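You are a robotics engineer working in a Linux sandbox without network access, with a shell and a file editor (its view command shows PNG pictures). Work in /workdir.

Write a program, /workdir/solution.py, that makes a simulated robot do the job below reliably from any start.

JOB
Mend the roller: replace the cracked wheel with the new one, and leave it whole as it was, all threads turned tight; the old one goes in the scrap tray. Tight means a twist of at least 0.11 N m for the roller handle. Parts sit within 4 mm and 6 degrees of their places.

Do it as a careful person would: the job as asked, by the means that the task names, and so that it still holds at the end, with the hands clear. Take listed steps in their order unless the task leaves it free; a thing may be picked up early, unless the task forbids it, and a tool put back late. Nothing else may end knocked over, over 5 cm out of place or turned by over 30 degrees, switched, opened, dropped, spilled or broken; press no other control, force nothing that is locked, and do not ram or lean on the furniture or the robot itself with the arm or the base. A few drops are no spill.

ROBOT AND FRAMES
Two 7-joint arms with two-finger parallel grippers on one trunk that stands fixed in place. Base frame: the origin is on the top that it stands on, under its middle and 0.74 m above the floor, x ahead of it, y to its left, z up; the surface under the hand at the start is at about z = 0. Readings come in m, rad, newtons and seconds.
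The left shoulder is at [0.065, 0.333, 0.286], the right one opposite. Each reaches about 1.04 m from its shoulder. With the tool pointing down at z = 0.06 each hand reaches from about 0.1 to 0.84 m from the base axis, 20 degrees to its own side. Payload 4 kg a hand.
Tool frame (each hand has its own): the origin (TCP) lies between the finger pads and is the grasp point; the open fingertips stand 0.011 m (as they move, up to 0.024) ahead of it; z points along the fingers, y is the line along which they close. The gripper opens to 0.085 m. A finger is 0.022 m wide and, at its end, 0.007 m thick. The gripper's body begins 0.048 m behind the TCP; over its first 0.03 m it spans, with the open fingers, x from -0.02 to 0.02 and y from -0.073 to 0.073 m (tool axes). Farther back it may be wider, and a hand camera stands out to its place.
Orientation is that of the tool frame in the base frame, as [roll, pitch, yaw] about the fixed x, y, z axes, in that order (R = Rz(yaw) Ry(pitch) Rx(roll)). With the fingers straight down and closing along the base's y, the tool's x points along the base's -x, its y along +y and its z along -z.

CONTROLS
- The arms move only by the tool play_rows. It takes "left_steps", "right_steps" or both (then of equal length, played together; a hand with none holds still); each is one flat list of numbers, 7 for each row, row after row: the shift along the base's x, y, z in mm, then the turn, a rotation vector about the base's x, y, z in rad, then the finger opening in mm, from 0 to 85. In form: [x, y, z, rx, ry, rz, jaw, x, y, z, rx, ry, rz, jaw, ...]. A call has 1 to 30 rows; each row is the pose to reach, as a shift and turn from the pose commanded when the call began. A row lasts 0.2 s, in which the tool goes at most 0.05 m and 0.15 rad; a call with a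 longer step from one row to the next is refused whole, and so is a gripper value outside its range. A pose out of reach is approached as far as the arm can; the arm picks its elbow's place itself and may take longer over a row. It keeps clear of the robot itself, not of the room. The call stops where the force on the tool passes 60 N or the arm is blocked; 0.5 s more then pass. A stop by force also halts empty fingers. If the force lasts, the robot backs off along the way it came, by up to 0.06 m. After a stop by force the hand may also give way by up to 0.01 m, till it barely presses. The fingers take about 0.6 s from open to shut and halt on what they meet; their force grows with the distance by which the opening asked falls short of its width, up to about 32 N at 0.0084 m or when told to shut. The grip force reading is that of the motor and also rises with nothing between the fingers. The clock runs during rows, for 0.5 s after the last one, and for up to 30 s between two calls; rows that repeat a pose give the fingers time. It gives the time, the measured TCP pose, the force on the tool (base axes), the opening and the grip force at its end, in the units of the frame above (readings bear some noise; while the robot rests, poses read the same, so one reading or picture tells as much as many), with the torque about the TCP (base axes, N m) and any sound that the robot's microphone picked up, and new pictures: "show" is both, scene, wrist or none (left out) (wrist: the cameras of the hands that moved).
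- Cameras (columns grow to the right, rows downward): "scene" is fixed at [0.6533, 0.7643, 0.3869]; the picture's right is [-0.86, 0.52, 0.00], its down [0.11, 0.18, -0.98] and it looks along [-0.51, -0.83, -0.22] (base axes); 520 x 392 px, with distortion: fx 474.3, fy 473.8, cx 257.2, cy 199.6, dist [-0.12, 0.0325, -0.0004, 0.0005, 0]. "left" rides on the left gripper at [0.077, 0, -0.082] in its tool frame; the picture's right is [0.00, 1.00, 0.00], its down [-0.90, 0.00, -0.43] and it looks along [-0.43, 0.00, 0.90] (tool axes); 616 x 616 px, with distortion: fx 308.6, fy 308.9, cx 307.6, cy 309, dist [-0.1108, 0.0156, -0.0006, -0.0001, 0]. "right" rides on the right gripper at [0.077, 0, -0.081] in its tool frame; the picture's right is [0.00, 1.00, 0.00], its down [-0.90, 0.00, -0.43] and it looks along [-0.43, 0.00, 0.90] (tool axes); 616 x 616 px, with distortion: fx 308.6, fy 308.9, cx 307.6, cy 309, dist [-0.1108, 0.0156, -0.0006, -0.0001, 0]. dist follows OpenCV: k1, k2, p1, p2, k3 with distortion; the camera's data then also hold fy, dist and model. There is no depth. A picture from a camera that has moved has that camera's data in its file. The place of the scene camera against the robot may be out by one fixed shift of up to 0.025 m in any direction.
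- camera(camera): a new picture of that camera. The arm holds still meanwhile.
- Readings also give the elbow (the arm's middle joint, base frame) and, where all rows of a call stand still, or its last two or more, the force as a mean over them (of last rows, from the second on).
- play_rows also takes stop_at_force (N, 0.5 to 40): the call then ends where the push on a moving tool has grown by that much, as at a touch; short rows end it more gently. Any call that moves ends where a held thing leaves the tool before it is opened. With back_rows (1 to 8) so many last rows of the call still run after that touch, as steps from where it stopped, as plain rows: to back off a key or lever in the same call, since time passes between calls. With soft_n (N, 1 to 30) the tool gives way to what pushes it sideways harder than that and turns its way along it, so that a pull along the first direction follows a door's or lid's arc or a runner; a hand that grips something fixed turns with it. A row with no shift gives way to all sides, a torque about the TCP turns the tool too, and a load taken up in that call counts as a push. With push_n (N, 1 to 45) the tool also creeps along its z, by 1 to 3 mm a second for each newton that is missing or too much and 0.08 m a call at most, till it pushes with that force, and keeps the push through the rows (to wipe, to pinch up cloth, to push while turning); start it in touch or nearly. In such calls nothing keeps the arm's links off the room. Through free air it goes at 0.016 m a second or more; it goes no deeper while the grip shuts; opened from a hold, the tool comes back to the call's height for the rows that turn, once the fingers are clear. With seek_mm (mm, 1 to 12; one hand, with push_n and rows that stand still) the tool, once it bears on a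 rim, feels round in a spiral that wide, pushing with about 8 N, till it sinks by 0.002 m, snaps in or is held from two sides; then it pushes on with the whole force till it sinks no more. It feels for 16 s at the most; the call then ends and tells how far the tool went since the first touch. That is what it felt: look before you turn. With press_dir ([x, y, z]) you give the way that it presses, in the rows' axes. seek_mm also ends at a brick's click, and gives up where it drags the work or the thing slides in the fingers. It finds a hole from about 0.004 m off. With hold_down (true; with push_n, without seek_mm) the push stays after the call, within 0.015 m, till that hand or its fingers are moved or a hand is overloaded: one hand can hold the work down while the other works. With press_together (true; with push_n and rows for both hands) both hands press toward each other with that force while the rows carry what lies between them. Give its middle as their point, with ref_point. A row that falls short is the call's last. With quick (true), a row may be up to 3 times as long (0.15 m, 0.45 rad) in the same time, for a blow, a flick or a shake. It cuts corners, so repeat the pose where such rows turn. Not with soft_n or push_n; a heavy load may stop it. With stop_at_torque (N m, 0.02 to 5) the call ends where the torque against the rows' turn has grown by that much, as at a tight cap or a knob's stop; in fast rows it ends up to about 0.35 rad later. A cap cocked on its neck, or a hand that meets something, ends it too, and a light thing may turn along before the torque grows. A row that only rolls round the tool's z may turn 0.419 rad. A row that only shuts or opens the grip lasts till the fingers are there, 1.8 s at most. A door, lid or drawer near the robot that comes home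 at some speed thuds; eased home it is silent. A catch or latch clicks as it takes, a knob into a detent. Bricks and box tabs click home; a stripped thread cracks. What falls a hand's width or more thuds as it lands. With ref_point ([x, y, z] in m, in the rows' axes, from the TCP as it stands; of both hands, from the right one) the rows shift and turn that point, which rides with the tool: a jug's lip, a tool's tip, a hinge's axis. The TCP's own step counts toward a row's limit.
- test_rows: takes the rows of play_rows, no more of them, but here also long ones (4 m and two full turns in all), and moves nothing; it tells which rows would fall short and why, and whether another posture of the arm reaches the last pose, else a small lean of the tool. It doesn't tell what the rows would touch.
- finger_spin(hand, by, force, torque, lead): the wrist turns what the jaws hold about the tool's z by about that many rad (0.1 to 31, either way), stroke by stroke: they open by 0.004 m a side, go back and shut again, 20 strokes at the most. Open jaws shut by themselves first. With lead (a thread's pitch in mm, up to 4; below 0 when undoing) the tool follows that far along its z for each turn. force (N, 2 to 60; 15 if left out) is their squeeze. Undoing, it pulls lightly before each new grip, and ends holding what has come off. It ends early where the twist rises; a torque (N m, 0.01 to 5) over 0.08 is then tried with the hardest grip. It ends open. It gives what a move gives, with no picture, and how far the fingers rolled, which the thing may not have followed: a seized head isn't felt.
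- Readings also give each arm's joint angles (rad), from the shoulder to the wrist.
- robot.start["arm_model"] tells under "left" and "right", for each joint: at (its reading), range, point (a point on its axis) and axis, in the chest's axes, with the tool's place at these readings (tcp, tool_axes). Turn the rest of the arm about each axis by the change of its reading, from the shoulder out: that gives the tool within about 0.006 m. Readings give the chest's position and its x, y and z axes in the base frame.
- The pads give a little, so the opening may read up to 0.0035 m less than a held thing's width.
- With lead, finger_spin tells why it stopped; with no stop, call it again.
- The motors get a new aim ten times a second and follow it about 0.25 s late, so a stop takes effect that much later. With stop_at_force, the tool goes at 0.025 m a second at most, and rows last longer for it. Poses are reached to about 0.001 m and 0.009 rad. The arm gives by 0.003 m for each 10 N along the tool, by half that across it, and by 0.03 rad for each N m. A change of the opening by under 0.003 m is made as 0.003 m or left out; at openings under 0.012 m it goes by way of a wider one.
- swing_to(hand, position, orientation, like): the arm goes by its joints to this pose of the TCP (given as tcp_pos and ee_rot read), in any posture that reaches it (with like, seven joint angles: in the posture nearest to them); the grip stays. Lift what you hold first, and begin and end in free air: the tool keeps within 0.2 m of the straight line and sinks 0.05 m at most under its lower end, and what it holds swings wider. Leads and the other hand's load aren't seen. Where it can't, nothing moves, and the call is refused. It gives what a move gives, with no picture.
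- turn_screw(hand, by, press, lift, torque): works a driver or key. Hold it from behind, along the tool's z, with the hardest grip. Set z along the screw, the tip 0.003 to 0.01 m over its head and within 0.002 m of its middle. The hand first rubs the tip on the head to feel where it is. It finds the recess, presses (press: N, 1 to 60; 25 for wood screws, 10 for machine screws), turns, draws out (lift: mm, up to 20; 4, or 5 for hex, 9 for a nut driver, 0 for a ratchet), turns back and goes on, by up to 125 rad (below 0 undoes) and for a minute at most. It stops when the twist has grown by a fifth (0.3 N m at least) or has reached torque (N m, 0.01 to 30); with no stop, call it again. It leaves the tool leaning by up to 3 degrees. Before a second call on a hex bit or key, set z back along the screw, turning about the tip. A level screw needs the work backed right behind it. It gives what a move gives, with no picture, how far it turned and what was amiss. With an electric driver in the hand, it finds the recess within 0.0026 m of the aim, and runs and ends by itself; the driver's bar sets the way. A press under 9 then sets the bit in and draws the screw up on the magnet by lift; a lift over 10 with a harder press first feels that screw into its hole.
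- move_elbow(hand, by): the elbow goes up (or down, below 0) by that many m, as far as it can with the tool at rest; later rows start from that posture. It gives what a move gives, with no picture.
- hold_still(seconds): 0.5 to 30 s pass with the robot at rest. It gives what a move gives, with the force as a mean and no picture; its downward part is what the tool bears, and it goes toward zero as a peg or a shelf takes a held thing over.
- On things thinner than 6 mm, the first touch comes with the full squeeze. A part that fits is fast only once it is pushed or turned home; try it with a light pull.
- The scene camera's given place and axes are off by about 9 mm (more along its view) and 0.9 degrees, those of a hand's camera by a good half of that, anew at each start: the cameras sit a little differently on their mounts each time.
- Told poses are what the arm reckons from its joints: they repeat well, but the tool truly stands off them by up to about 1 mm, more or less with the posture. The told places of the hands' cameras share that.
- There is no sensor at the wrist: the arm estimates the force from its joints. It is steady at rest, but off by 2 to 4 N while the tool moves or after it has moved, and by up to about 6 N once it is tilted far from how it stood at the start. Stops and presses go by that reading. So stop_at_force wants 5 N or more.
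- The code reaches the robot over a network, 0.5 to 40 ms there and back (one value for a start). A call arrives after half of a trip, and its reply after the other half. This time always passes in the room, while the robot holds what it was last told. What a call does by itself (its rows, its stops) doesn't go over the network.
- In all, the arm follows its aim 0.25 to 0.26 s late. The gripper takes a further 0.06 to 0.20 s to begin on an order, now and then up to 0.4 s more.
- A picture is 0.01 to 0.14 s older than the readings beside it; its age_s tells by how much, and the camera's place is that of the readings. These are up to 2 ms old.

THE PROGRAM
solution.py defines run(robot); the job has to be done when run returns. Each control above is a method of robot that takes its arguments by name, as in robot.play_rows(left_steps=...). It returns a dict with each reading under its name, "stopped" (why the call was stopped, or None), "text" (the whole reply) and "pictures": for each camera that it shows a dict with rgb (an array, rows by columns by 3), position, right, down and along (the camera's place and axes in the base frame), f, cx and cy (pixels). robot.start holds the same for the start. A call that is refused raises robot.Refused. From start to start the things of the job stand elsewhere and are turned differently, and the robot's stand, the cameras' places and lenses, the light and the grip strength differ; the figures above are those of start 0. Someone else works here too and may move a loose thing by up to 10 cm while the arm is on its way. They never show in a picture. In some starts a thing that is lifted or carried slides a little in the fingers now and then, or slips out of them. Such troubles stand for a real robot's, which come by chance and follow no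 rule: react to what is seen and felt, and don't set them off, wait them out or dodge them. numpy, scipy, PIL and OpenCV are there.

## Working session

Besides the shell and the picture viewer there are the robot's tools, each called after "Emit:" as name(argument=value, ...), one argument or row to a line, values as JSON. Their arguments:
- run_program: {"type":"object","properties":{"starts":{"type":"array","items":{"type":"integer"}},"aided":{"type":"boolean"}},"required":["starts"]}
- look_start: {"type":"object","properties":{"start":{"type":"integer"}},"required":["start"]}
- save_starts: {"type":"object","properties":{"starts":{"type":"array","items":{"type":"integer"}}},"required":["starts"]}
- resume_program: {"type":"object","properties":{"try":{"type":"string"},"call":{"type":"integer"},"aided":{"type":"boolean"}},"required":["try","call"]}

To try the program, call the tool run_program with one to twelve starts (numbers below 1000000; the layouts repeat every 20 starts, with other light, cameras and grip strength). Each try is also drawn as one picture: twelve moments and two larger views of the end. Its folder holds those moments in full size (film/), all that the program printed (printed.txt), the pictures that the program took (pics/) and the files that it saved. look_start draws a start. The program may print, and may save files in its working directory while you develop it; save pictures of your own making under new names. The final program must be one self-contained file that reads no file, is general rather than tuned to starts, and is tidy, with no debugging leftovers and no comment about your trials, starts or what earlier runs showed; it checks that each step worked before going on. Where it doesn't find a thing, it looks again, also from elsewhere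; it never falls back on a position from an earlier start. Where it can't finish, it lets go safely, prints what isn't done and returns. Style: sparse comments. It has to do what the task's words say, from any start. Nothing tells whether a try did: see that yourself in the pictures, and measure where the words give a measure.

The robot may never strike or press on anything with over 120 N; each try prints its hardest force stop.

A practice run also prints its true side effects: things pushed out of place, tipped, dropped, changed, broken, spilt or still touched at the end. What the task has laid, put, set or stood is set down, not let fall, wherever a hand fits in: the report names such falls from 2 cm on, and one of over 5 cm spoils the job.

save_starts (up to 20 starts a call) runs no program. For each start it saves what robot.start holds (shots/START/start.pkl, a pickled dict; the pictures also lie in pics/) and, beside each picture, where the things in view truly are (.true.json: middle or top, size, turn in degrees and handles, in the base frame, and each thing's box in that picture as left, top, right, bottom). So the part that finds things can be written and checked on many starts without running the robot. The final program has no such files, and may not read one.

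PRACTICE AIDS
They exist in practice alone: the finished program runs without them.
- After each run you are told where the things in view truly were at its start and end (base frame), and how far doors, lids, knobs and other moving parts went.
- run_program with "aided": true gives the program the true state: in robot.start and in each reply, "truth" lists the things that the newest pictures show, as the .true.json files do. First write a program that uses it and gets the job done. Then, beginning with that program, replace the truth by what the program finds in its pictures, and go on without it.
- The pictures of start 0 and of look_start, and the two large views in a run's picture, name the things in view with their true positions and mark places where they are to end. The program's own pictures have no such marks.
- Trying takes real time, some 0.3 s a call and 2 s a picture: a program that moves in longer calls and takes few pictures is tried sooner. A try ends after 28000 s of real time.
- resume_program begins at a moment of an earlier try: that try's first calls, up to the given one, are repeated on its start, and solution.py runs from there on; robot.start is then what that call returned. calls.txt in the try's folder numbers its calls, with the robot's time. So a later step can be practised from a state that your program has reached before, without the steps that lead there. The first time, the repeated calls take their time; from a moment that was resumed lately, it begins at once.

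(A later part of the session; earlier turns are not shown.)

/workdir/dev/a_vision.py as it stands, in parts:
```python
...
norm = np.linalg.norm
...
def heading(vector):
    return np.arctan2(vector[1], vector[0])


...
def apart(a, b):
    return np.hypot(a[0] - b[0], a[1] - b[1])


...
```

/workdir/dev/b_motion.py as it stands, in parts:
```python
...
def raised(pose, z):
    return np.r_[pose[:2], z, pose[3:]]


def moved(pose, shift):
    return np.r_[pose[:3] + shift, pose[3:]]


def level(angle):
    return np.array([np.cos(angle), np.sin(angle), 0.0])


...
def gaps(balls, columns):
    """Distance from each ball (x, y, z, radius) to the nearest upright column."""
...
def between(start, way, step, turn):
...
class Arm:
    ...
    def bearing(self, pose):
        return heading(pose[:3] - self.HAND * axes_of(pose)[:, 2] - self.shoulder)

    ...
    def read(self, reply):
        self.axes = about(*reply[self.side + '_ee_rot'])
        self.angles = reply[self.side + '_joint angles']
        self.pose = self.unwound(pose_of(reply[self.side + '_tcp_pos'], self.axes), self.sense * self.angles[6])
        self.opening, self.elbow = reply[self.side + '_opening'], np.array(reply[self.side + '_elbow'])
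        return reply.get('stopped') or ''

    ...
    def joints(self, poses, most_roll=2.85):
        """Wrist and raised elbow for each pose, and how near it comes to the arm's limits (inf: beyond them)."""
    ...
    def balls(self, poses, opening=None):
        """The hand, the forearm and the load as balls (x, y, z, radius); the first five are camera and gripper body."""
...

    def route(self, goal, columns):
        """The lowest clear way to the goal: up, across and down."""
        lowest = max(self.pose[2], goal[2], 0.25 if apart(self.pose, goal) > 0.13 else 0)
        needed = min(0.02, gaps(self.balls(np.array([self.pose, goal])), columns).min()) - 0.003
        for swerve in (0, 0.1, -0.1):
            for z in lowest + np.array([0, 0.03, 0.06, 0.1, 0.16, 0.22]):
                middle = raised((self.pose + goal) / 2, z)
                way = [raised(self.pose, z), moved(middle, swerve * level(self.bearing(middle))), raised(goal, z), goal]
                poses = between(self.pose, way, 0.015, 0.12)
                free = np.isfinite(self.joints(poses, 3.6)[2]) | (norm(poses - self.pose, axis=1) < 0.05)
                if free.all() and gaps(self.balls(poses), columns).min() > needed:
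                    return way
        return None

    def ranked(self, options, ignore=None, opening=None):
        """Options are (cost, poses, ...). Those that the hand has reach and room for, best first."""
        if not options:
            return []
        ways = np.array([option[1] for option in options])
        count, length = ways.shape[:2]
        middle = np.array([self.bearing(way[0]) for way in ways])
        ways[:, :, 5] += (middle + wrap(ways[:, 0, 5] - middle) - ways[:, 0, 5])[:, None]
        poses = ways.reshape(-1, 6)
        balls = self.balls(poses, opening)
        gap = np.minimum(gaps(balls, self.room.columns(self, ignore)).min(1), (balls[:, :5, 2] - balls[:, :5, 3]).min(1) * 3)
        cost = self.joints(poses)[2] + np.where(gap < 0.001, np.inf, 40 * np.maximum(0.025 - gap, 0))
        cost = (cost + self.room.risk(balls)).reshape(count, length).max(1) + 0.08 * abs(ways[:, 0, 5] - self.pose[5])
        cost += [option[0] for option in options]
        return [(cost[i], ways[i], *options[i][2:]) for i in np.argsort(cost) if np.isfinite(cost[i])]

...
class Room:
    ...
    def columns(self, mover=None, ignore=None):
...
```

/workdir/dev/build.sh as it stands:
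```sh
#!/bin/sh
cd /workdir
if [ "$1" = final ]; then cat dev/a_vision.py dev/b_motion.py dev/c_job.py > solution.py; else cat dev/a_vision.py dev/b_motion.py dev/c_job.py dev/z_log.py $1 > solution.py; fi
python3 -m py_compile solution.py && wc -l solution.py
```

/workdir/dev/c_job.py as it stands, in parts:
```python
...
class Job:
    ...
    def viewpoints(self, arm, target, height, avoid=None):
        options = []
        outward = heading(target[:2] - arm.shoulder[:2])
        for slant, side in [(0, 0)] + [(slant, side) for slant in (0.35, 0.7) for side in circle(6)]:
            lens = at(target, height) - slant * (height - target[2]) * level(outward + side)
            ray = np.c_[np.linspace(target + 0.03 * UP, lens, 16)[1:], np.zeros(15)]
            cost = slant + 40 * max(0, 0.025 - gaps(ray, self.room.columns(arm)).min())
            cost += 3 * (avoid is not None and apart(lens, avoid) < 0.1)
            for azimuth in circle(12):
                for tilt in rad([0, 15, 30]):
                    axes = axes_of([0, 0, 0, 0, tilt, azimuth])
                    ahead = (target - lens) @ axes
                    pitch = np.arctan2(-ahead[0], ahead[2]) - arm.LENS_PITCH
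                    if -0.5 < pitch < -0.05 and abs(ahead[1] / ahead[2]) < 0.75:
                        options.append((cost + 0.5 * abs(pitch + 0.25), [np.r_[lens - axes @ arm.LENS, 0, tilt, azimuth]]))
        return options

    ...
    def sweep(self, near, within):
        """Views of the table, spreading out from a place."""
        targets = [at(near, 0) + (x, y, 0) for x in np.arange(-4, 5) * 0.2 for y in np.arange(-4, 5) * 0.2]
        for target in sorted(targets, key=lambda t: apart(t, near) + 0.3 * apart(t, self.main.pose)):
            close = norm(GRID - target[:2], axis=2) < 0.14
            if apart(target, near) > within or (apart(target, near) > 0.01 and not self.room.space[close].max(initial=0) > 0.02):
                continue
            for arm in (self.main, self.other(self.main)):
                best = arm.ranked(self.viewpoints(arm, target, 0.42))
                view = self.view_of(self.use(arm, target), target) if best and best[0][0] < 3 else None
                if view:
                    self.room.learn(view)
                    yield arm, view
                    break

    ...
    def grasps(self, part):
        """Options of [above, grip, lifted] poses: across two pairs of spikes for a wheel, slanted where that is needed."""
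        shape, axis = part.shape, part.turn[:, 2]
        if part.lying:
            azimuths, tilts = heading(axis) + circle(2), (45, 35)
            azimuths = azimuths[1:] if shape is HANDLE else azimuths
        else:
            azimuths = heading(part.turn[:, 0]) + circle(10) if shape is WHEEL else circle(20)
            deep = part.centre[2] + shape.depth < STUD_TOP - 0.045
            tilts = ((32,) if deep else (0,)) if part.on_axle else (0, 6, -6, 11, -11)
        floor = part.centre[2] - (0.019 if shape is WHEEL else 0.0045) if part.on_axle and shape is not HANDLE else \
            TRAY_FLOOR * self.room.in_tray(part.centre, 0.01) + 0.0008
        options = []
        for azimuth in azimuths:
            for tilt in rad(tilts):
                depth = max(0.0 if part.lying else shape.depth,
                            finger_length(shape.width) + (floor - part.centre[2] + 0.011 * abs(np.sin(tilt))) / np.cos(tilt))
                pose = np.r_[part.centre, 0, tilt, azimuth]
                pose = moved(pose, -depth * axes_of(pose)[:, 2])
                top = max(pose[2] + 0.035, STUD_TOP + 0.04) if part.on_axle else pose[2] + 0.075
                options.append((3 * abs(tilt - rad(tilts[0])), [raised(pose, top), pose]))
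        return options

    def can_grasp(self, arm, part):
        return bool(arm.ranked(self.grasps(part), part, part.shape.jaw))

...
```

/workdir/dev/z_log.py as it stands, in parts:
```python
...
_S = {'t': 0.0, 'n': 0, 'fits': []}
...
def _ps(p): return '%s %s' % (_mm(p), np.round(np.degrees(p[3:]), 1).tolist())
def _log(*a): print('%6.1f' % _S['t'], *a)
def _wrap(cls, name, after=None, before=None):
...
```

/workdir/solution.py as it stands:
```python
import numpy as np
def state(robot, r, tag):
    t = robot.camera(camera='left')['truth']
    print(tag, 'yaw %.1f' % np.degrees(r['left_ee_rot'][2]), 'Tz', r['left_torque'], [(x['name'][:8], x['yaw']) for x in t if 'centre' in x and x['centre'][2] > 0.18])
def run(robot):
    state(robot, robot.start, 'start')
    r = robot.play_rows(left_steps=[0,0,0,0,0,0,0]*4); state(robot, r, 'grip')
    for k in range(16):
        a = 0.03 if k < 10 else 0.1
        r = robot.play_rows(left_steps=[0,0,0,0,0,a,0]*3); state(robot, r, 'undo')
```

```bash
cd /workdir; cat > dev/ed.py <<'E'
A,B,C,Z='dev/a_vision.py','dev/b_motion.py','dev/c_job.py','dev/z_log.py'
def sub(f, a, b):
    s=open(f).read(); assert s.count(a)==1, (f,a,s.count(a))
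    open(f,'w').write(s.replace(a,b))
def block(f, a, b, new):
    s=open(f).read(); assert s.count(a)==1, (f,a,s.count(a)); i=s.index(a); j=s.index(b,i+1)
    open(f,'w').write(s[:i]+new+s[j:])
E
python3 - <<'E'
exec(open('dev/ed.py').read())
block(B,"    def route(self, goal, columns):","    def ranked(",'''    def drawn_in(self, pose):
        """The pose, brought toward the shoulder by as much as it lies beyond the arm's stretch."""
        out = self.joints(pose[None])[0][0] - self.shoulder
        excess = norm(out[:2]) - np.sqrt(max(0.72 ** 2 - out[2] ** 2, 0.01))
        return moved(pose, -max(excess, 0) * level(heading(out)))

    def route(self, goal, columns):
        """A clear way to the goal, as low as may be: up, across and down."""
        floor = 0.25 if apart(self.pose, goal) > 0.13 else 0
        heights = max(self.pose[2], goal[2], floor) + np.array([0, 0.03, 0.06, 0.1, 0.16, 0.22])
        needed = min(0.02, gaps(self.balls(np.array([self.pose, goal])), columns).min()) - 0.003
        for swerve in (0, 0.1, -0.1):
            for z in [*heights, max(min(self.pose[2], goal[2]), floor)]:
                middle = (self.pose + goal) / 2
                way = [self.drawn_in(raised(p, z)) for p in (self.pose, moved(middle, swerve * level(self.bearing(middle))), goal)]
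                poses = between(self.pose, way + [goal], 0.015, 0.12)
                free = np.isfinite(self.joints(poses, 3.6)[2]) | (norm(poses - self.pose, axis=1) < 0.05)
                if free.all() and gaps(self.balls(poses), columns).min() > needed:
                    return way + [goal]
        return None

''')
sub(B,"    def ranked(self, options, ignore=None, opening=None):","    def ranked(self, options, ignore=None, opening=None, alone=False):")
sub(B,"gap = np.minimum(gaps(balls, self.room.columns(self, ignore)).min(1), (balls[:, :5, 2] - balls[:, :5, 3]).min(1) * 3)",
"gap = gaps(balls, self.room.columns(None if alone else self, ignore)).min(1)\n        gap = np.minimum(gap, 3 * (balls[:, :5, 2] - balls[:, :5, 3]).min(1))")
sub(C,"return bool(arm.ranked(self.grasps(part), part, part.shape.jaw))","return bool(arm.ranked(self.grasps(part), part, part.shape.jaw, alone=True))")
sub(C,"best = arm.ranked(self.viewpoints(arm, target, 0.42))","best = arm.ranked(self.viewpoints(arm, target, 0.42), alone=True)")
sub(C,"gaps(ray, self.room.columns(arm))","gaps(ray, self.room.columns())")
sub(C,"(0, 6, -6, 11, -11)","(0, 6, -6, 11, -11, 15, -15)")
sub(Z,"def _log(*a): print('%6.1f' % _S['t'], *a)","_L = open('log.txt', 'w')\ndef _log(*a): print('%6.1f' % _S['t'], *a, file=_L, flush=True)")
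E
dev/build.sh
```

```text
1456 solution.py
```

Emit:
run_program(
  starts=[25,26,27,28,32,34,35,36,21,22,24,29],
  aided=true,
)

```text
start 25: the program ran to its end; ended at 124 s after 82 calls; force stops 0; side effects: none; picture: runs/012_start25/film.png
truly, at the start (base frame, m): wheel middle [0.198, 0.25, 0.09], turned -90.0 degrees; spacer middle [0.198, 0.25, 0.102], turned -90.0 degrees; wheel middle [0.198, 0.25, 0.114], turned -90.0 degrees; spacer middle [0.198, 0.25, 0.126], turned -90.0 degrees; wheel middle [0.271, 0.093, 0.006], turned -90.0 degrees; spacer middle [0.198, 0.25, 0.149], turned -90.0 degrees; wheel middle [0.198, 0.25, 0.161], turned -90.0 degrees; spacer middle [0.198, 0.25, 0.173], turned -90.0 degrees; wheel middle [0.198, 0.25, 0.185], turned -90.0 degrees; roller handle middle [0.198, 0.25, 0.229], turned -90.0 degrees; cracked wheel middle [0.198, 0.25, 0.138], turned -90.0 degrees; scrap tray top [0.218, 0.47, 0.004], turned -90.0 degrees; leaflet middle [0.506, -0.003, 0.133], turned -108.0 degrees; dough roller axle middle [0.198, 0.25, 0.107], turned -90.0 degrees; scrap tray middle [0.218, 0.47, 0.013], turned -90.0 degrees
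truly, at the end (base frame, m): wheel middle [0.198, 0.25, 0.09], turned -90.0 degrees; spacer middle [0.198, 0.25, 0.102], turned -90.0 degrees; wheel middle [0.198, 0.25, 0.114], turned -90.0 degrees; spacer middle [0.198, 0.25, 0.126], turned -90.0 degrees; wheel middle [0.271, 0.093, 0.006], turned -90.0 degrees; spacer middle [0.198, 0.25, 0.149], turned -90.0 degrees; wheel middle [0.198, 0.25, 0.161], turned -90.0 degrees; spacer middle [0.198, 0.25, 0.173], turned -90.0 degrees; wheel middle [0.198, 0.25, 0.185], turned -90.0 degrees; roller handle middle [0.198, 0.25, 0.229], turned -90.0 degrees; cracked wheel middle [0.198, 0.25, 0.138], turned -90.0 degrees; scrap tray top [0.218, 0.47, 0.004], turned -90.0 degrees
Stopped: the roller was not found. Not done: find the roller and the parts.
END sim 124 cpu 10 pics 14

start 26: the program ran to its end; ended at 674 s after 463 calls; force stops 0; side effects: none; picture: runs/012_start26/film.png
truly, at the start (base frame, m): wheel middle [0.5, -0.052, 0.09], turned 0.0 degrees; spacer middle [0.5, -0.052, 0.102], turned 0.0 degrees; wheel middle [0.5, -0.052, 0.114], turned 0.0 degrees; spacer middle [0.5, -0.052, 0.126], turned 0.0 degrees; wheel middle [0.732, -0.018, 0.006], turned 19.0 degrees; spacer middle [0.5, -0.052, 0.149], turned 0.0 degrees; wheel middle [0.5, -0.052, 0.161], turned 0.0 degrees; spacer middle [0.5, -0.052, 0.173], turned 0.0 degrees; wheel middle [0.5, -0.052, 0.185], turned 0.0 degrees; roller handle middle [0.5, -0.052, 0.229], turned 0.0 degrees; cracked wheel middle [0.5, -0.052, 0.138], turned 0.0 degrees; scrap tray top [0.28, -0.032, 0.004], turned 0.0 degrees; dough roller axle middle [0.5, -0.052, 0.107], turned 0.0 degrees; scrap tray middle [0.28, -0.032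, 0.013], turned 0.0 degrees
truly, at the end (base frame, m): wheel middle [0.5, -0.052, 0.09], turned 2.0 degrees; spacer middle [0.5, -0.052, 0.102], turned 2.0 degrees; wheel middle [0.5, -0.052, 0.114], turned 2.0 degrees; spacer middle [0.5, -0.052, 0.126], turned 2.0 degrees; wheel middle [0.5, -0.052, 0.138], turned 2.0 degrees; spacer middle [0.5, -0.052, 0.149], turned 45.0 degrees; wheel middle [0.5, -0.052, 0.161], turned 2.0 degrees; spacer middle [0.5, -0.052, 0.173], turned 2.0 degrees; wheel middle [0.5, -0.052, 0.185], turned 1.0 degrees; roller handle middle [0.5, -0.052, 0.229], turned -157.0 degrees; cracked wheel middle [0.284, -0.029, 0.01], turned 54.0 degrees; scrap tray top [0.28, -0.032, 0.004], turned 0.0 degrees
The roller is mended and the cracked wheel lies in the scrap tray.
END sim 674 cpu 23 pics 54

start 27: the program ran to its end; ended at 698 s after 476 calls; force stops 0; side effects: none; picture: runs/012_start27/film.png
truly, at the start (base frame, m): wheel middle [0.5, -0.052, 0.09], turned 0.0 degrees; spacer middle [0.5, -0.052, 0.102], turned 0.0 degrees; wheel middle [0.5, -0.052, 0.114], turned 0.0 degrees; spacer middle [0.5, -0.052, 0.126], turned 0.0 degrees; wheel middle [0.511, 0.058, 0.006], turned 113.0 degrees; spacer middle [0.5, -0.052, 0.149], turned 0.0 degrees; wheel middle [0.5, -0.052, 0.161], turned 0.0 degrees; spacer middle [0.5, -0.052, 0.173], turned 0.0 degrees; wheel middle [0.5, -0.052, 0.185], turned 0.0 degrees; roller handle middle [0.5, -0.052, 0.229], turned 0.0 degrees; cracked wheel middle [0.5, -0.052, 0.138], turned 0.0 degrees; scrap tray top [0.28, -0.032, 0.004], turned 0.0 degrees; dough roller axle middle [0.5, -0.052, 0.107], turned 0.0 degrees; scrap tray middle [0.28, -0.032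, 0.013], turned 0.0 degrees
truly, at the end (base frame, m): wheel middle [0.5, -0.052, 0.09], turned 0.0 degrees; spacer middle [0.5, -0.052, 0.102], turned 0.0 degrees; wheel middle [0.5, -0.052, 0.114], turned 0.0 degrees; spacer middle [0.5, -0.052, 0.126], turned 0.0 degrees; wheel middle [0.5, -0.052, 0.138], turned 72.0 degrees; spacer middle [0.5, -0.052, 0.149], turned -10.0 degrees; wheel middle [0.5, -0.052, 0.161], turned -35.0 degrees; spacer middle [0.5, -0.052, 0.173], turned 6.0 degrees; wheel middle [0.5, -0.052, 0.185], turned 0.0 degrees; roller handle middle [0.5, -0.052, 0.229], turned -160.0 degrees; cracked wheel middle [0.281, -0.029, 0.01], turned 54.0 degrees; scrap tray top [0.28, -0.032, 0.004], turned 0.0 degrees
The roller is mended and the cracked wheel lies in the scrap tray.
END sim 698 cpu 22 pics 55

start 28: the program ran to its end; ended at 140 s after 95 calls; force stops 0; side effects: none; picture: runs/012_start28/film.png
truly, at the start (base frame, m): wheel middle [0.5, -0.052, 0.09], turned 0.0 degrees; spacer middle [0.5, -0.052, 0.102], turned 0.0 degrees; wheel middle [0.5, -0.052, 0.114], turned 0.0 degrees; spacer middle [0.5, -0.052, 0.126], turned 0.0 degrees; wheel middle [0.555, 0.059, 0.006], turned 180.0 degrees; spacer middle [0.5, -0.052, 0.149], turned 0.0 degrees; wheel middle [0.5, -0.052, 0.161], turned 0.0 degrees; spacer middle [0.5, -0.052, 0.173], turned 0.0 degrees; wheel middle [0.5, -0.052, 0.185], turned 0.0 degrees; roller handle middle [0.5, -0.052, 0.229], turned 0.0 degrees; cracked wheel middle [0.5, -0.052, 0.138], turned 0.0 degrees; scrap tray top [0.28, -0.032, 0.004], turned 0.0 degrees; dough roller axle middle [0.5, -0.052, 0.107], turned 0.0 degrees; scrap tray middle [0.28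, -0.032, 0.013], turned 0.0 degrees
truly, at the end (base frame, m): wheel middle [0.5, -0.052, 0.09], turned 0.0 degrees; spacer middle [0.5, -0.052, 0.102], turned 0.0 degrees; wheel middle [0.5, -0.052, 0.114], turned 0.0 degrees; spacer middle [0.5, -0.052, 0.126], turned 0.0 degrees; wheel middle [0.555, 0.059, 0.006], turned 180.0 degrees; spacer middle [0.5, -0.052, 0.149], turned 0.0 degrees; wheel middle [0.5, -0.052, 0.161], turned 0.0 degrees; spacer middle [0.5, -0.052, 0.173], turned 0.0 degrees; wheel middle [0.5, -0.052, 0.185], turned 0.0 degrees; roller handle middle [0.5, -0.052, 0.229], turned 0.0 degrees; cracked wheel middle [0.5, -0.052, 0.138], turned 0.0 degrees; scrap tray top [0.28, -0.032, 0.004], turned 0.0 degrees
Stopped: the roller was not found. Not done: find the roller and the parts.
END sim 140 cpu 10 pics 14

start 32: the program ran to its end; ended at 768 s after 540 calls; force stops 0; side effects: none; picture: runs/012_start32/film.png
truly, at the start (base frame, m): wheel middle [0.2, 0.052, 0.09], turned 180.0 degrees; spacer middle [0.2, 0.052, 0.102], turned 180.0 degrees; wheel middle [0.2, 0.052, 0.114], turned 180.0 degrees; spacer middle [0.2, 0.052, 0.126], turned 180.0 degrees; wheel middle [0.246, -0.058, 0.006], turned -113.0 degrees; spacer middle [0.2, 0.052, 0.149], turned 180.0 degrees; wheel middle [0.2, 0.052, 0.161], turned 180.0 degrees; spacer middle [0.2, 0.052, 0.173], turned 180.0 degrees; wheel middle [0.2, 0.052, 0.185], turned 180.0 degrees; roller handle middle [0.2, 0.052, 0.229], turned 180.0 degrees; cracked wheel middle [0.2, 0.052, 0.138], turned 180.0 degrees; scrap tray top [0.42, 0.032, 0.004], turned 180.0 degrees; dough roller axle middle [0.2, 0.052, 0.107], turned 180.0 degrees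; scrap tray middle [0.42, 0.032, 0.013], turned 180.0 degrees
truly, at the end (base frame, m): wheel middle [0.2, 0.052, 0.09], turned -177.0 degrees; spacer middle [0.2, 0.052, 0.102], turned -177.0 degrees; wheel middle [0.2, 0.052, 0.114], turned -177.0 degrees; spacer middle [0.2, 0.052, 0.126], turned -177.0 degrees; wheel middle [0.2, 0.052, 0.138], turned 3.0 degrees; spacer middle [0.2, 0.052, 0.149], turned 160.0 degrees; wheel middle [0.2, 0.052, 0.161], turned -141.0 degrees; spacer middle [0.2, 0.052, 0.173], turned -159.0 degrees; wheel middle [0.2, 0.052, 0.185], turned -178.0 degrees; roller handle middle [0.2, 0.052, 0.229], turned -3.0 degrees; cracked wheel middle [0.422, 0.036, 0.01], turned -126.0 degrees; scrap tray top [0.42, 0.032, 0.004], turned 180.0 degrees
the spacer was not gripped squarely; looking again
The roller is mended and the cracked wheel lies in the scrap tray.
END sim 768 cpu 26 pics 64

start 34: the program ran to its end; ended at 818 s after 593 calls; force stops 0; side effects: none; picture: runs/012_start34/film.png
truly, at the start (base frame, m): wheel middle [0.5, -0.052, 0.09], turned 0.0 degrees; spacer middle [0.5, -0.052, 0.102], turned 0.0 degrees; wheel middle [0.5, -0.052, 0.114], turned 0.0 degrees; spacer middle [0.5, -0.052, 0.126], turned 0.0 degrees; wheel middle [0.507, -0.204, 0.006], turned 99.0 degrees; spacer middle [0.5, -0.052, 0.149], turned 0.0 degrees; wheel middle [0.5, -0.052, 0.161], turned 0.0 degrees; spacer middle [0.5, -0.052, 0.173], turned 0.0 degrees; wheel middle [0.5, -0.052, 0.185], turned 0.0 degrees; roller handle middle [0.5, -0.052, 0.229], turned 0.0 degrees; cracked wheel middle [0.5, -0.052, 0.138], turned 0.0 degrees; scrap tray top [0.28, -0.032, 0.004], turned 0.0 degrees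; dough roller axle middle [0.5, -0.052, 0.107], turned 0.0 degrees; scrap tray middle [0.28, -0.032, 0.013], turned 0.0 degrees; leaflet middle [0.746, 0.208, 0.133], turned -7.0 degrees
truly, at the end (base frame, m): wheel middle [0.5, -0.052, 0.09], turned 0.0 degrees; spacer middle [0.5, -0.052, 0.102], turned 0.0 degrees; wheel middle [0.5, -0.052, 0.114], turned 0.0 degrees; spacer middle [0.5, -0.052, 0.126], turned 0.0 degrees; wheel middle [0.5, -0.052, 0.138], turned 108.0 degrees; spacer middle [0.5, -0.052, 0.149], turned 11.0 degrees; wheel middle [0.5, -0.052, 0.161], turned 0.0 degrees; spacer middle [0.5, -0.052, 0.173], turned 31.0 degrees; wheel middle [0.5, -0.052, 0.185], turned 37.0 degrees; roller handle middle [0.5, -0.052, 0.229], turned 177.0 degrees; cracked wheel middle [0.283, -0.028, 0.01], turned 23.0 degrees; scrap tray top [0.28, -0.032, 0.004], turned 0.0 degrees
the spacer slipped from the fingers; looking again
The roller is mended and the cracked wheel lies in the scrap tray.
END sim 818 cpu 29 pics 69

start 35: the program ran to its end; ended at 64 s after 50 calls; force stops 0; side effects: none; picture: runs/012_start35/film.png
truly, at the start (base frame, m): wheel middle [0.198, 0.3, 0.09], turned -90.0 degrees; spacer middle [0.198, 0.3, 0.102], turned -90.0 degrees; wheel middle [0.198, 0.3, 0.114], turned -90.0 degrees; spacer middle [0.198, 0.3, 0.126], turned -90.0 degrees; wheel middle [0.318, 0.268, 0.006], turned 131.0 degrees; spacer middle [0.198, 0.3, 0.149], turned -90.0 degrees; wheel middle [0.198, 0.3, 0.161], turned -90.0 degrees; spacer middle [0.198, 0.3, 0.173], turned -90.0 degrees; wheel middle [0.198, 0.3, 0.185], turned -90.0 degrees; roller handle middle [0.198, 0.3, 0.229], turned -90.0 degrees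; cracked wheel middle [0.198, 0.3, 0.138], turned -90.0 degrees; scrap tray top [0.218, 0.52, 0.004], turned -90.0 degrees; scrap tray middle [0.218, 0.52, 0.013], turned -90.0 degrees; dough roller axle middle [0.198, 0.3, 0.107], turned -90.0 degrees
truly, at the end (base frame, m): wheel middle [0.198, 0.3, 0.09], turned -90.0 degrees; spacer middle [0.198, 0.3, 0.102], turned -90.0 degrees; wheel middle [0.198, 0.3, 0.114], turned -90.0 degrees; spacer middle [0.198, 0.3, 0.126], turned -90.0 degrees; wheel middle [0.318, 0.268, 0.006], turned 131.0 degrees; spacer middle [0.198, 0.3, 0.149], turned -90.0 degrees; wheel middle [0.198, 0.3, 0.161], turned -90.0 degrees; spacer middle [0.198, 0.3, 0.173], turned -90.0 degrees; wheel middle [0.198, 0.3, 0.185], turned -90.0 degrees; roller handle middle [0.198, 0.3, 0.229], turned -90.0 degrees; cracked wheel middle [0.198, 0.3, 0.138], turned -90.0 degrees; scrap tray top [0.218, 0.52, 0.004], turned -90.0 degrees
Stopped: the handle is out of reach. Not done: take off the handle; take off the wheel; take off the spacer; take off the wheel; take off the spacer; put the cracked wheel in the tray; put on the new wheel; put on the spacer; put on the wheel; put on the spacer; put on the wheel; screw the handle on tight.
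END sim 64 cpu 8 pics 8

start 36: the program ran to its end; ended at 919 s after 653 calls; force stops 0; side effects: none; picture: runs/012_start36/film.png
truly, at the start (base frame, m): wheel middle [0.198, 0.2, 0.09], turned -90.0 degrees; spacer middle [0.198, 0.2, 0.102], turned -90.0 degrees; wheel middle [0.198, 0.2, 0.114], turned -90.0 degrees; spacer middle [0.198, 0.2, 0.126], turned -90.0 degrees; wheel middle [0.306, 0.136, 0.006], turned -159.0 degrees; spacer middle [0.198, 0.2, 0.149], turned -90.0 degrees; wheel middle [0.198, 0.2, 0.161], turned -90.0 degrees; spacer middle [0.198, 0.2, 0.173], turned -90.0 degrees; wheel middle [0.198, 0.2, 0.185], turned -90.0 degrees; roller handle middle [0.198, 0.2, 0.229], turned -90.0 degrees; cracked wheel middle [0.198, 0.2, 0.138], turned -90.0 degrees; scrap tray top [0.218, 0.42, 0.004], turned -90.0 degrees; leaflet middle [0.566, -0.082, 0.133], turned -76.0 degrees; dough roller axle middle [0.198, 0.2, 0.107], turned -90.0 degrees; scrap tray middle [0.218, 0.42, 0.013], turned -90.0 degrees
truly, at the end (base frame, m): wheel middle [0.198, 0.2, 0.09], turned -90.0 degrees; spacer middle [0.198, 0.2, 0.102], turned -90.0 degrees; wheel middle [0.198, 0.2, 0.114], turned -90.0 degrees; spacer middle [0.198, 0.2, 0.126], turned -90.0 degrees; wheel middle [0.198, 0.2, 0.138], turned -54.0 degrees; spacer middle [0.198, 0.2, 0.149], turned -80.0 degrees; wheel middle [0.198, 0.2, 0.161], turned -90.0 degrees; spacer middle [0.198, 0.2, 0.173], turned -111.0 degrees; wheel middle [0.198, 0.2, 0.185], turned -53.0 degrees; roller handle middle [0.198, 0.2, 0.229], turned 112.0 degrees; cracked wheel middle [0.228, 0.417, 0.01], turned -143.0 degrees; scrap tray top [0.218, 0.42, 0.004], turned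 -90.0 degrees; leaflet middle [0.571, -0.092, 0.133], turned -76.0 degrees
The roller is mended and the cracked wheel lies in the scrap tray.
END sim 919 cpu 34 pics 76

start 21: the program ran to its end; ended at 740 s after 517 calls; force stops 0; side effects: none; picture: runs/012_start21/film.png
truly, at the start (base frame, m): wheel middle [0.198, -0.05, 0.09], turned -90.0 degrees; spacer middle [0.198, -0.05, 0.102], turned -90.0 degrees; wheel middle [0.198, -0.05, 0.114], turned -90.0 degrees; spacer middle [0.198, -0.05, 0.126], turned -90.0 degrees; wheel middle [0.181, -0.189, 0.006], turned 82.0 degrees; spacer middle [0.198, -0.05, 0.149], turned -90.0 degrees; wheel middle [0.198, -0.05, 0.161], turned -90.0 degrees; spacer middle [0.198, -0.05, 0.173], turned -90.0 degrees; wheel middle [0.198, -0.05, 0.185], turned -90.0 degrees; roller handle middle [0.198, -0.05, 0.229], turned -90.0 degrees; cracked wheel middle [0.198, -0.05, 0.138], turned -90.0 degrees; scrap tray top [0.218, 0.17, 0.004], turned -90.0 degrees; dough roller axle middle [0.198, -0.05, 0.107], turned -90.0 degrees; leaflet middle [0.561, -0.383, 0.133], turned -74.0 degrees; scrap tray middle [0.218, 0.17, 0.013], turned -90.0 degrees
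truly, at the end (base frame, m): wheel middle [0.198, -0.05, 0.09], turned -90.0 degrees; spacer middle [0.198, -0.05, 0.102], turned -90.0 degrees; wheel middle [0.198, -0.05, 0.114], turned -90.0 degrees; spacer middle [0.198, -0.05, 0.126], turned -90.0 degrees; wheel middle [0.198, -0.05, 0.138], turned 91.0 degrees; spacer middle [0.198, -0.05, 0.149], turned -131.0 degrees; wheel middle [0.198, -0.05, 0.161], turned -54.0 degrees; spacer middle [0.198, -0.05, 0.173], turned -142.0 degrees; wheel middle [0.198, -0.05, 0.185], turned -162.0 degrees; roller handle middle [0.198, -0.05, 0.229], turned 85.0 degrees; cracked wheel middle [0.224, 0.17, 0.01], turned 174.0 degrees; scrap tray top [0.218, 0.17, 0.004], turned -90.0 degrees; leaflet middle [0.561, -0.383, 0.133], turned -74.0 degrees
the wheel was not gripped squarely; looking again
The roller is mended and the cracked wheel lies in the scrap tray.
END sim 740 cpu 26 pics 60

start 22: the program ran to its end; ended at 440 s after 334 calls; force stops 0; side effects: none; picture: runs/012_start22/film.png
truly, at the start (base frame, m): wheel middle [0.198, -0.05, 0.09], turned -90.0 degrees; wheel middle [0.198, -0.05, 0.114], turned -90.0 degrees; spacer middle [0.198, -0.05, 0.126], turned -90.0 degrees; wheel middle [0.146, -0.159, 0.006], turned 167.0 degrees; spacer middle [0.198, -0.05, 0.149], turned -90.0 degrees; wheel middle [0.198, -0.05, 0.161], turned -90.0 degrees; spacer middle [0.198, -0.05, 0.173], turned -90.0 degrees; wheel middle [0.198, -0.05, 0.185], turned -90.0 degrees; roller handle middle [0.198, -0.05, 0.229], turned -90.0 degrees; cracked wheel middle [0.198, -0.05, 0.138], turned -90.0 degrees; scrap tray top [0.218, 0.17, 0.004], turned -90.0 degrees; dough roller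 axle middle [0.198, -0.05, 0.107], turned -90.0 degrees
truly, at the end (base frame, m): wheel middle [0.198, -0.05, 0.09], turned -89.0 degrees; spacer middle [0.198, -0.05, 0.102], turned -89.0 degrees; wheel middle [0.198, -0.05, 0.114], turned -89.0 degrees; spacer middle [0.198, -0.05, 0.126], turned -90.0 degrees; wheel middle [0.198, -0.05, 0.138], turned -163.0 degrees; spacer middle [0.408, 0.143, 0.006], turned -143.0 degrees; wheel middle [0.458, -0.002, 0.006], turned -96.0 degrees; spacer middle [0.36, 0.046, 0.006], turned -77.0 degrees; wheel middle [0.36, -0.082, 0.006], turned -90.0 degrees; roller handle middle [0.298, -0.178, 0.035], turned -70.0 degrees; cracked wheel middle [0.232, 0.174, 0.01], turned 174.0 degrees; scrap tray top [0.218, 0.17, 0.004], turned -90.0 degrees; scrap tray middle [0.218, 0.17, 0.013], turned -90.0 degrees; dough roller axle middle [0.198, -0.05, 0.107], turned -90.0 degrees; leaflet middle [0.505, -0.443, 0.133], turned -97.0 degrees
Stopped: the spacer does not go onto the axle. Not done: put on the spacer; put on the wheel; put on the spacer; put on the wheel; screw the handle on tight.
END sim 440 cpu 20 pics 38

start 24: the program ran to its end; ended at 719 s after 493 calls; force stops 0; side effects: none; picture: runs/012_start24/film.png
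truly, at the start (base frame, m): wheel middle [0.198, -0.05, 0.09], turned -90.0 degrees; spacer middle [0.198, -0.05, 0.102], turned -90.0 degrees; wheel middle [0.198, -0.05, 0.114], turned -90.0 degrees; spacer middle [0.198, -0.05, 0.126], turned -90.0 degrees; wheel middle [0.245, -0.215, 0.006], turned 132.0 degrees; spacer middle [0.198, -0.05, 0.149], turned -90.0 degrees; wheel middle [0.198, -0.05, 0.161], turned -90.0 degrees; spacer middle [0.198, -0.05, 0.173], turned -90.0 degrees; wheel middle [0.198, -0.05, 0.185], turned -90.0 degrees; roller handle middle [0.198, -0.05, 0.229], turned -90.0 degrees; cracked wheel middle [0.198, -0.05, 0.138], turned -90.0 degrees; scrap tray top [0.218, 0.17, 0.004], turned -90.0 degrees; leaflet middle [0.531, -0.276, 0.133], turned -74.0 degrees; dough roller axle middle [0.198, -0.05, 0.107], turned -90.0 degrees
truly, at the end (base frame, m): wheel middle [0.198, -0.05, 0.09], turned -91.0 degrees; spacer middle [0.198, -0.05, 0.102], turned -91.0 degrees; wheel middle [0.198, -0.05, 0.114], turned -91.0 degrees; spacer middle [0.198, -0.05, 0.126], turned -91.0 degrees; wheel middle [0.198, -0.05, 0.138], turned 125.0 degrees; spacer middle [0.198, -0.05, 0.149], turned -77.0 degrees; wheel middle [0.198, -0.05, 0.161], turned -91.0 degrees; spacer middle [0.198, -0.05, 0.173], turned -62.0 degrees; wheel middle [0.198, -0.05, 0.185], turned -92.0 degrees; roller handle middle [0.198, -0.05, 0.229], turned 133.0 degrees; cracked wheel middle [0.222, 0.17, 0.01], turned 174.0 degrees; scrap tray top [0.218, 0.17, 0.004], turned -90.0 degrees; leaflet middle [0.531, -0.276, 0.133], turned -74.0 degrees
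The roller is mended and the cracked wheel lies in the scrap tray.
END sim 719 cpu 23 pics 57

start 29: the program ran to its end; ended at 698 s after 473 calls; force stops 0; side effects: none; picture: runs/012_start29/film.png
truly, at the start (base frame, m): wheel middle [0.198, -0.05, 0.09], turned -90.0 degrees; spacer middle [0.198, -0.05, 0.102], turned -90.0 degrees; wheel middle [0.198, -0.05, 0.114], turned -90.0 degrees; spacer middle [0.198, -0.05, 0.126], turned -90.0 degrees; wheel middle [0.116, 0.047, 0.006], turned -146.0 degrees; spacer middle [0.198, -0.05, 0.149], turned -90.0 degrees; wheel middle [0.198, -0.05, 0.161], turned -90.0 degrees; spacer middle [0.198, -0.05, 0.173], turned -90.0 degrees; wheel middle [0.198, -0.05, 0.185], turned -90.0 degrees; roller handle middle [0.198, -0.05, 0.229], turned -90.0 degrees; cracked wheel middle [0.198, -0.05, 0.138], turned -90.0 degrees; scrap tray top [0.218, 0.17, 0.004], turned -90.0 degrees; dough roller axle middle [0.198, -0.05, 0.107], turned -90.0 degrees; leaflet middle [0.541, -0.324, 0.133], turned -89.0 degrees
truly, at the end (base frame, m): wheel middle [0.198, -0.05, 0.09], turned -88.0 degrees; spacer middle [0.198, -0.05, 0.102], turned -88.0 degrees; wheel middle [0.198, -0.05, 0.114], turned -88.0 degrees; spacer middle [0.198, -0.05, 0.126], turned -88.0 degrees; wheel middle [0.198, -0.05, 0.138], turned 164.0 degrees; spacer middle [0.198, -0.05, 0.149], turned -52.0 degrees; wheel middle [0.198, -0.05, 0.161], turned -124.0 degrees; spacer middle [0.198, -0.05, 0.173], turned -69.0 degrees; wheel middle [0.198, -0.05, 0.185], turned -88.0 degrees; roller handle middle [0.198, -0.05, 0.229], turned -72.0 degrees; cracked wheel middle [0.224, 0.169, 0.01], turned 173.0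 degrees; scrap tray top [0.218, 0.17, 0.004], turned -90.0 degrees
The roller is mended and the cracked wheel lies in the scrap tray.
END sim 698 cpu 23 pics 54
```

```bash
cd /workdir; for s in 25 28; do echo == $s; grep -v "reach l" runs/012_start$s/log.txt | cut -c1-170 | head -14; done; echo == 35; tail -8 runs/012_start35/log.txt | cut -c1-330; echo == 22; awk '$1>350' runs/012_start22/log.txt | cut -c1-200 | head -40
```

```text
== 25
   7.0   reach r 168 c=0.80 [244.1, 213.9, 360.8] [0.2, 15.2, 120.1] q=[1.2, 0.5, 0.1, 1.0, -0.3, 1.5, 1.0]
  14.2   reach r 114 c=0.97 [364.6, -443.0, 419.8] [-0.1, -0.2, 117.5] q=[0.4, 0.0, 0.7, 1.5, -0.0, 1.6, 2.4]
  39.1   reach r 168 c=0.72 [266.7, 203.6, 361.9] [0.1, 15.2, 119.8] q=[1.2, 0.5, 0.2, 1.0, -0.3, 1.5, 1.1]
  47.5   reach r 114 c=1.71 [269.7, -578.5, 419.9] [0.1, -0.2, 87.6] q=[1.0, -0.4, 1.3, 1.5, 0.4, 1.7, 1.9]
  68.1   reach r 186 c=0.73 [479.9, -52.8, 361.0] [0.1, 15.0, 89.6] q=[1.0, 0.5, 1.0, 1.3, -0.7, 1.6, 1.5]
  73.2   reach r 114 c=0.69 [484.0, -334.0, 419.2] [0.2, 0.2, 137.7] q=[0.6, 0.3, 0.9, 1.2, -0.3, 1.7, 2.7]
  76.7 MEASURE_ROLLER ['']
  87.3   reach r 54 c=0.08 [193.7, 254.0, 329.3] [-0.1, 29.8, 77.5] q=[1.9, 0.4, 0.7, 1.5, -0.4, 0.8, 0.4]
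  91.5   reach r 54 c=0.18 [192.7, 253.2, 305.9] [0.1, -0.0, -2.3] q=[1.7, 0.8, 1.0, 0.8, -0.7, 1.7, -1.1]
  98.1   reach r 54 c=0.31 [194.3, 253.6, 304.8] [0.4, -0.0, 157.2] q=[1.5, 0.8, 0.4, 0.8, -0.3, 1.7, 1.5]
 101.8   reach r 27 c=0.33 [198.4, 250.3, 269.4] [0.1, 0.1, 102.8] q=[1.6, 0.8, 0.7, 0.9, -0.4, 1.6, 0.7]
 105.5   reach r 27 c=0.10 [198.3, 250.3, 269.9] [0.1, 24.9, 37.3] q=[2.1, 0.7, 1.1, 1.4, -0.4, 1.0, -0.4]
 110.0   reach r 27 c=0.61 [198.6, 250.4, 280.4] [-0.4, -0.2, -52.8] q=[1.7, 0.9, 1.1, 0.9, -0.8, 1.7, -1.9]
 110.7   roller False right [198.4, 250.3, 229.0] [0.0, 0.0, 0.0, 0.0, 0.0, 0.0] q=0.53
== 28
   9.0   reach r 198 c=0.87 [459.2, -104.2, 360.4] [-0.1, 15.1, 60.0] q=[0.6, 0.2, 0.2, 1.5, -0.2, 1.2, 0.7]
  14.1   reach r 198 c=0.70 [73.9, 166.4, 361.0] [-0.1, 15.0, 60.0] q=[1.5, 0.3, -0.2, 1.4, 0.2, 1.3, -0.7]
  21.8   reach r 114 c=0.84 [476.4, -406.8, 419.7] [0.0, 0.2, 127.6] q=[0.3, 0.3, 0.7, 1.2, -0.2, 1.7, 2.6]
  31.0   ! l stopped in row 17 (left hand): the arm was blocked (forearm on something outside); the commanded pose is now the measured one [] [438.4, 438.2, 420.8] [0.1, 
  32.1   ! l stopped in row 3 (left hand): the arm was blocked (forearm on something outside); the commanded pose is now the measured one [] [427.7, 436.6, 419.2] [0.1, 1
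  33.3   ! l stopped in row 4 (left hand): the arm was blocked (forearm on something outside); the commanded pose is now the measured one [] [417.8, 434.3, 417.4] [0.1, 2
  46.9   ! l stopped in row 16 (left hand): the arm was blocked (forearm on something outside); the commanded pose is now the measured one [] [400.3, 427.0, 423.3] [-2.4,
  48.2   ! l stopped in row 4 (left hand): the arm was blocked (forearm on something outside); the commanded pose is now the measured one [] [381.3, 430.1, 421.8] [-2.6, 
  52.0   ! l stopped in row 17 (left hand): the arm was blocked (hand on something outside); the commanded pose is now the measured one [] [378.6, 415.5, 423.9] [-0.3, 1.
  61.8   reach r 168 c=0.73 [266.5, 204.3, 359.7] [0.1, 15.3, 119.8] q=[1.2, 0.5, 0.3, 1.0, -0.4, 1.5, 1.1]
  70.5   reach r 114 c=1.78 [457.6, -478.5, 419.9] [0.0, -0.1, 117.4] q=[0.2, 0.3, 0.8, 1.2, -0.2, 1.7, 2.6]
  90.4   reach r 186 c=0.77 [480.6, -53.4, 361.3] [-0.4, 14.9, 90.2] q=[0.9, 0.4, 0.7, 1.3, -0.5, 1.5, 1.4]
  95.6   reach r 114 c=0.69 [482.7, -335.0, 420.4] [0.1, 0.2, 137.1] q=[0.4, 0.3, 0.7, 1.2, -0.2, 1.7, 2.6]
 104.0   reach r 168 c=0.84 [453.3, -295.5, 360.4] [0.3, 14.8, 60.4] q=[0.6, 0.1, 0.9, 1.6, -0.4, 1.4, 1.3]
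== 35
  54.0   fit rest new wheel 2 [319.3, 266.9, 6.0] yaw -13.2 tilt 0.1 q=0.95 | T wheel [318.0, 268.0, 6.0] -13 0
  54.0 PARK ['handle']
  58.7   straightened [ 1.8  0.8  1.2  1.  -0.6  1.5 -0.3] [ 1.3  0.6  0.1  1.   0.2  1.4 -0.8] [274.3, 239.9, 340.1] [-0.5, 15.1, 29.8]
  58.7   not allowed [199.1, 299.6, 285.1] [0.0, 0.0, -54.0] right hand would fall short: row 10, 11, 12 (row 10: the arm would meet the other arm; short by 0.0 m and 0.157 rad; another posture of the arm reaches the last pose)
  58.7   not allowed [199.1, 299.6, 285.1] [0.0, 0.0, -72.0] right hand would fall short: row 11, 12 (row 11: the arm would meet the other arm; short by 0.0 m and 0.471 rad; another posture of the arm reaches the last pose)
  58.7   reach r 20 NONE
  58.7 WITHDRAW []
  63.8   reach r 114 c=0.77 [484.8, -329.0, 420.5] [-0.1, -0.0, 137.6] q=[0.0, 0.3, 0.1, 1.2, -0.0, 1.7, 2.4]
== 22
 355.2   grip 23.2 [407.9, 141.4, 26.4] [-0.0, 0.2, 0.1]
 356.3 THREAD ['spacer']
 360.3   reach l 20 c=0.99 [179.0, -3.2, 252.4] [-0.3, 0.1, -71.2] q=[1.6, 0.2, 0.4, 1.9, -0.1, 1.1, 0.1]
 361.0   in hand spacer False [1.5, 0.4, 20.3] axis [18.6, -0.4] yaw 0.0 q=0.95 | T spacer [180.0, -4.0, 232.0] -3 1 [179.3, -4.7, 232.0]
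 361.0 SET_DOWN ['left']
 364.3   reach l 864 c=1.19 [405.2, 149.4, 250.3] [0.3, 19.0, -60.0] q=[1.0, 0.1, 0.8, 2.0, -0.4, 0.8, 1.1]
 370.1   ! l stopped in row 9 (left hand): the force on the tool changed by as much as was asked; the commanded pose now lies on the row's line, as far along as the tool got [] [405.2, 149.2, 28.4] [0
 372.5   let go [405.4, 149.3, 28.4] [-0.1, 19.3, -59.9]
 375.9   reach l 140 c=0.01 [409.2, 141.0, 100.3] [0.0, -0.3, -54.3] q=[1.1, 0.6, 0.9, 2.0, -0.6, 0.8, 1.1]
 376.6   fit rest spacer 1 [407.8, 143.7, 6.0] yaw -0.5 tilt 0.2 q=0.94 | T spacer [409.0, 143.0, 6.0] 9 0
 378.0   reach l 140 c=0.00 [408.0, 143.7, 100.2] [-0.1, -0.2, -53.8] q=[1.1, 0.6, 0.9, 2.0, -0.6, 0.8, 1.1]
 384.0   grip 23.6 [408.0, 143.6, 26.5] [0.2, 0.5, -53.9]
 385.1 THREAD ['spacer']
 388.7   reach l 20 c=0.91 [179.8, -2.2, 251.8] [0.5, 0.8, -71.2] q=[2.0, 0.2, 1.0, 1.9, -0.2, 1.1, 0.3]
 389.4   in hand spacer False [0.5, 0.6, 20.2] axis [19.1, -0.5] yaw 0.1 q=0.95 | T spacer [180.0, -3.0, 232.0] -7 0 [179.4, -3.2, 231.6]
 389.4 SET_DOWN ['left']
 392.9   reach l 864 c=1.20 [405.0, 148.9, 249.7] [0.2, 19.3, -60.4] q=[1.3, 0.1, 1.1, 2.0, -0.5, 0.9, 1.2]
 399.8   let go [404.8, 148.9, 28.5] [0.0, 19.6, -60.0]
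 407.3   straightened [ 0.9  0.5  0.7  2.3 -1.2  0.6  1.9] [ 1.  -0.   0.7  1.8 -0.2  1.1  0.8] [405.2, 148.8, 339.5] [0.0, 19.5, -60.0]
 410.4   reach l 140 c=0.01 [408.2, 142.7, 100.9] [-0.0, -0.0, -53.9] q=[0.9, 0.5, 0.5, 2.0, -0.4, 0.7, 0.8]
 411.2   fit rest spacer 1 [407.5, 142.9, 6.1] yaw -0.4 tilt 0.1 q=0.96 | T spacer [409.0, 143.0, 6.0] 5 0
 412.6   reach l 140 c=0.00 [407.4, 142.7, 99.9] [-0.0, 0.1, -53.9] q=[0.9, 0.5, 0.5, 2.0, -0.4, 0.7, 0.8]
 418.4   grip 23.6 [407.8, 142.3, 26.4] [0.2, -0.2, -54.3]
 419.5 THREAD ['spacer']
 423.1   reach l 20 c=0.91 [180.0, -2.8, 252.5] [0.2, -0.0, -71.7] q=[1.5, 0.2, 0.4, 1.9, -0.1, 1.1, 0.1]
 423.8   in hand spacer False [0.7, 0.5, 20.8] axis [17.9, -0.0] yaw 0.0 q=0.98 | T spacer [181.0, -3.0, 232.0] -11 1 [180.1, -3.3, 231.7]
 423.8 SET_DOWN ['left']
 427.2   reach l 864 c=1.16 [405.6, 148.1, 250.0] [0.1, 18.2, -60.0] q=[1.0, 0.1, 0.8, 2.0, -0.4, 0.8, 1.0]
 432.8   ! l stopped in row 9 (left hand): the force on the tool changed by as much as was asked; the commanded pose now lies on the row's line, as far along as the tool got [] [404.4, 148.2, 28.6] [0
 435.0   let go [404.5, 148.5, 28.6] [0.1, 18.7, -60.1]
 436.5 WITHDRAW []
```

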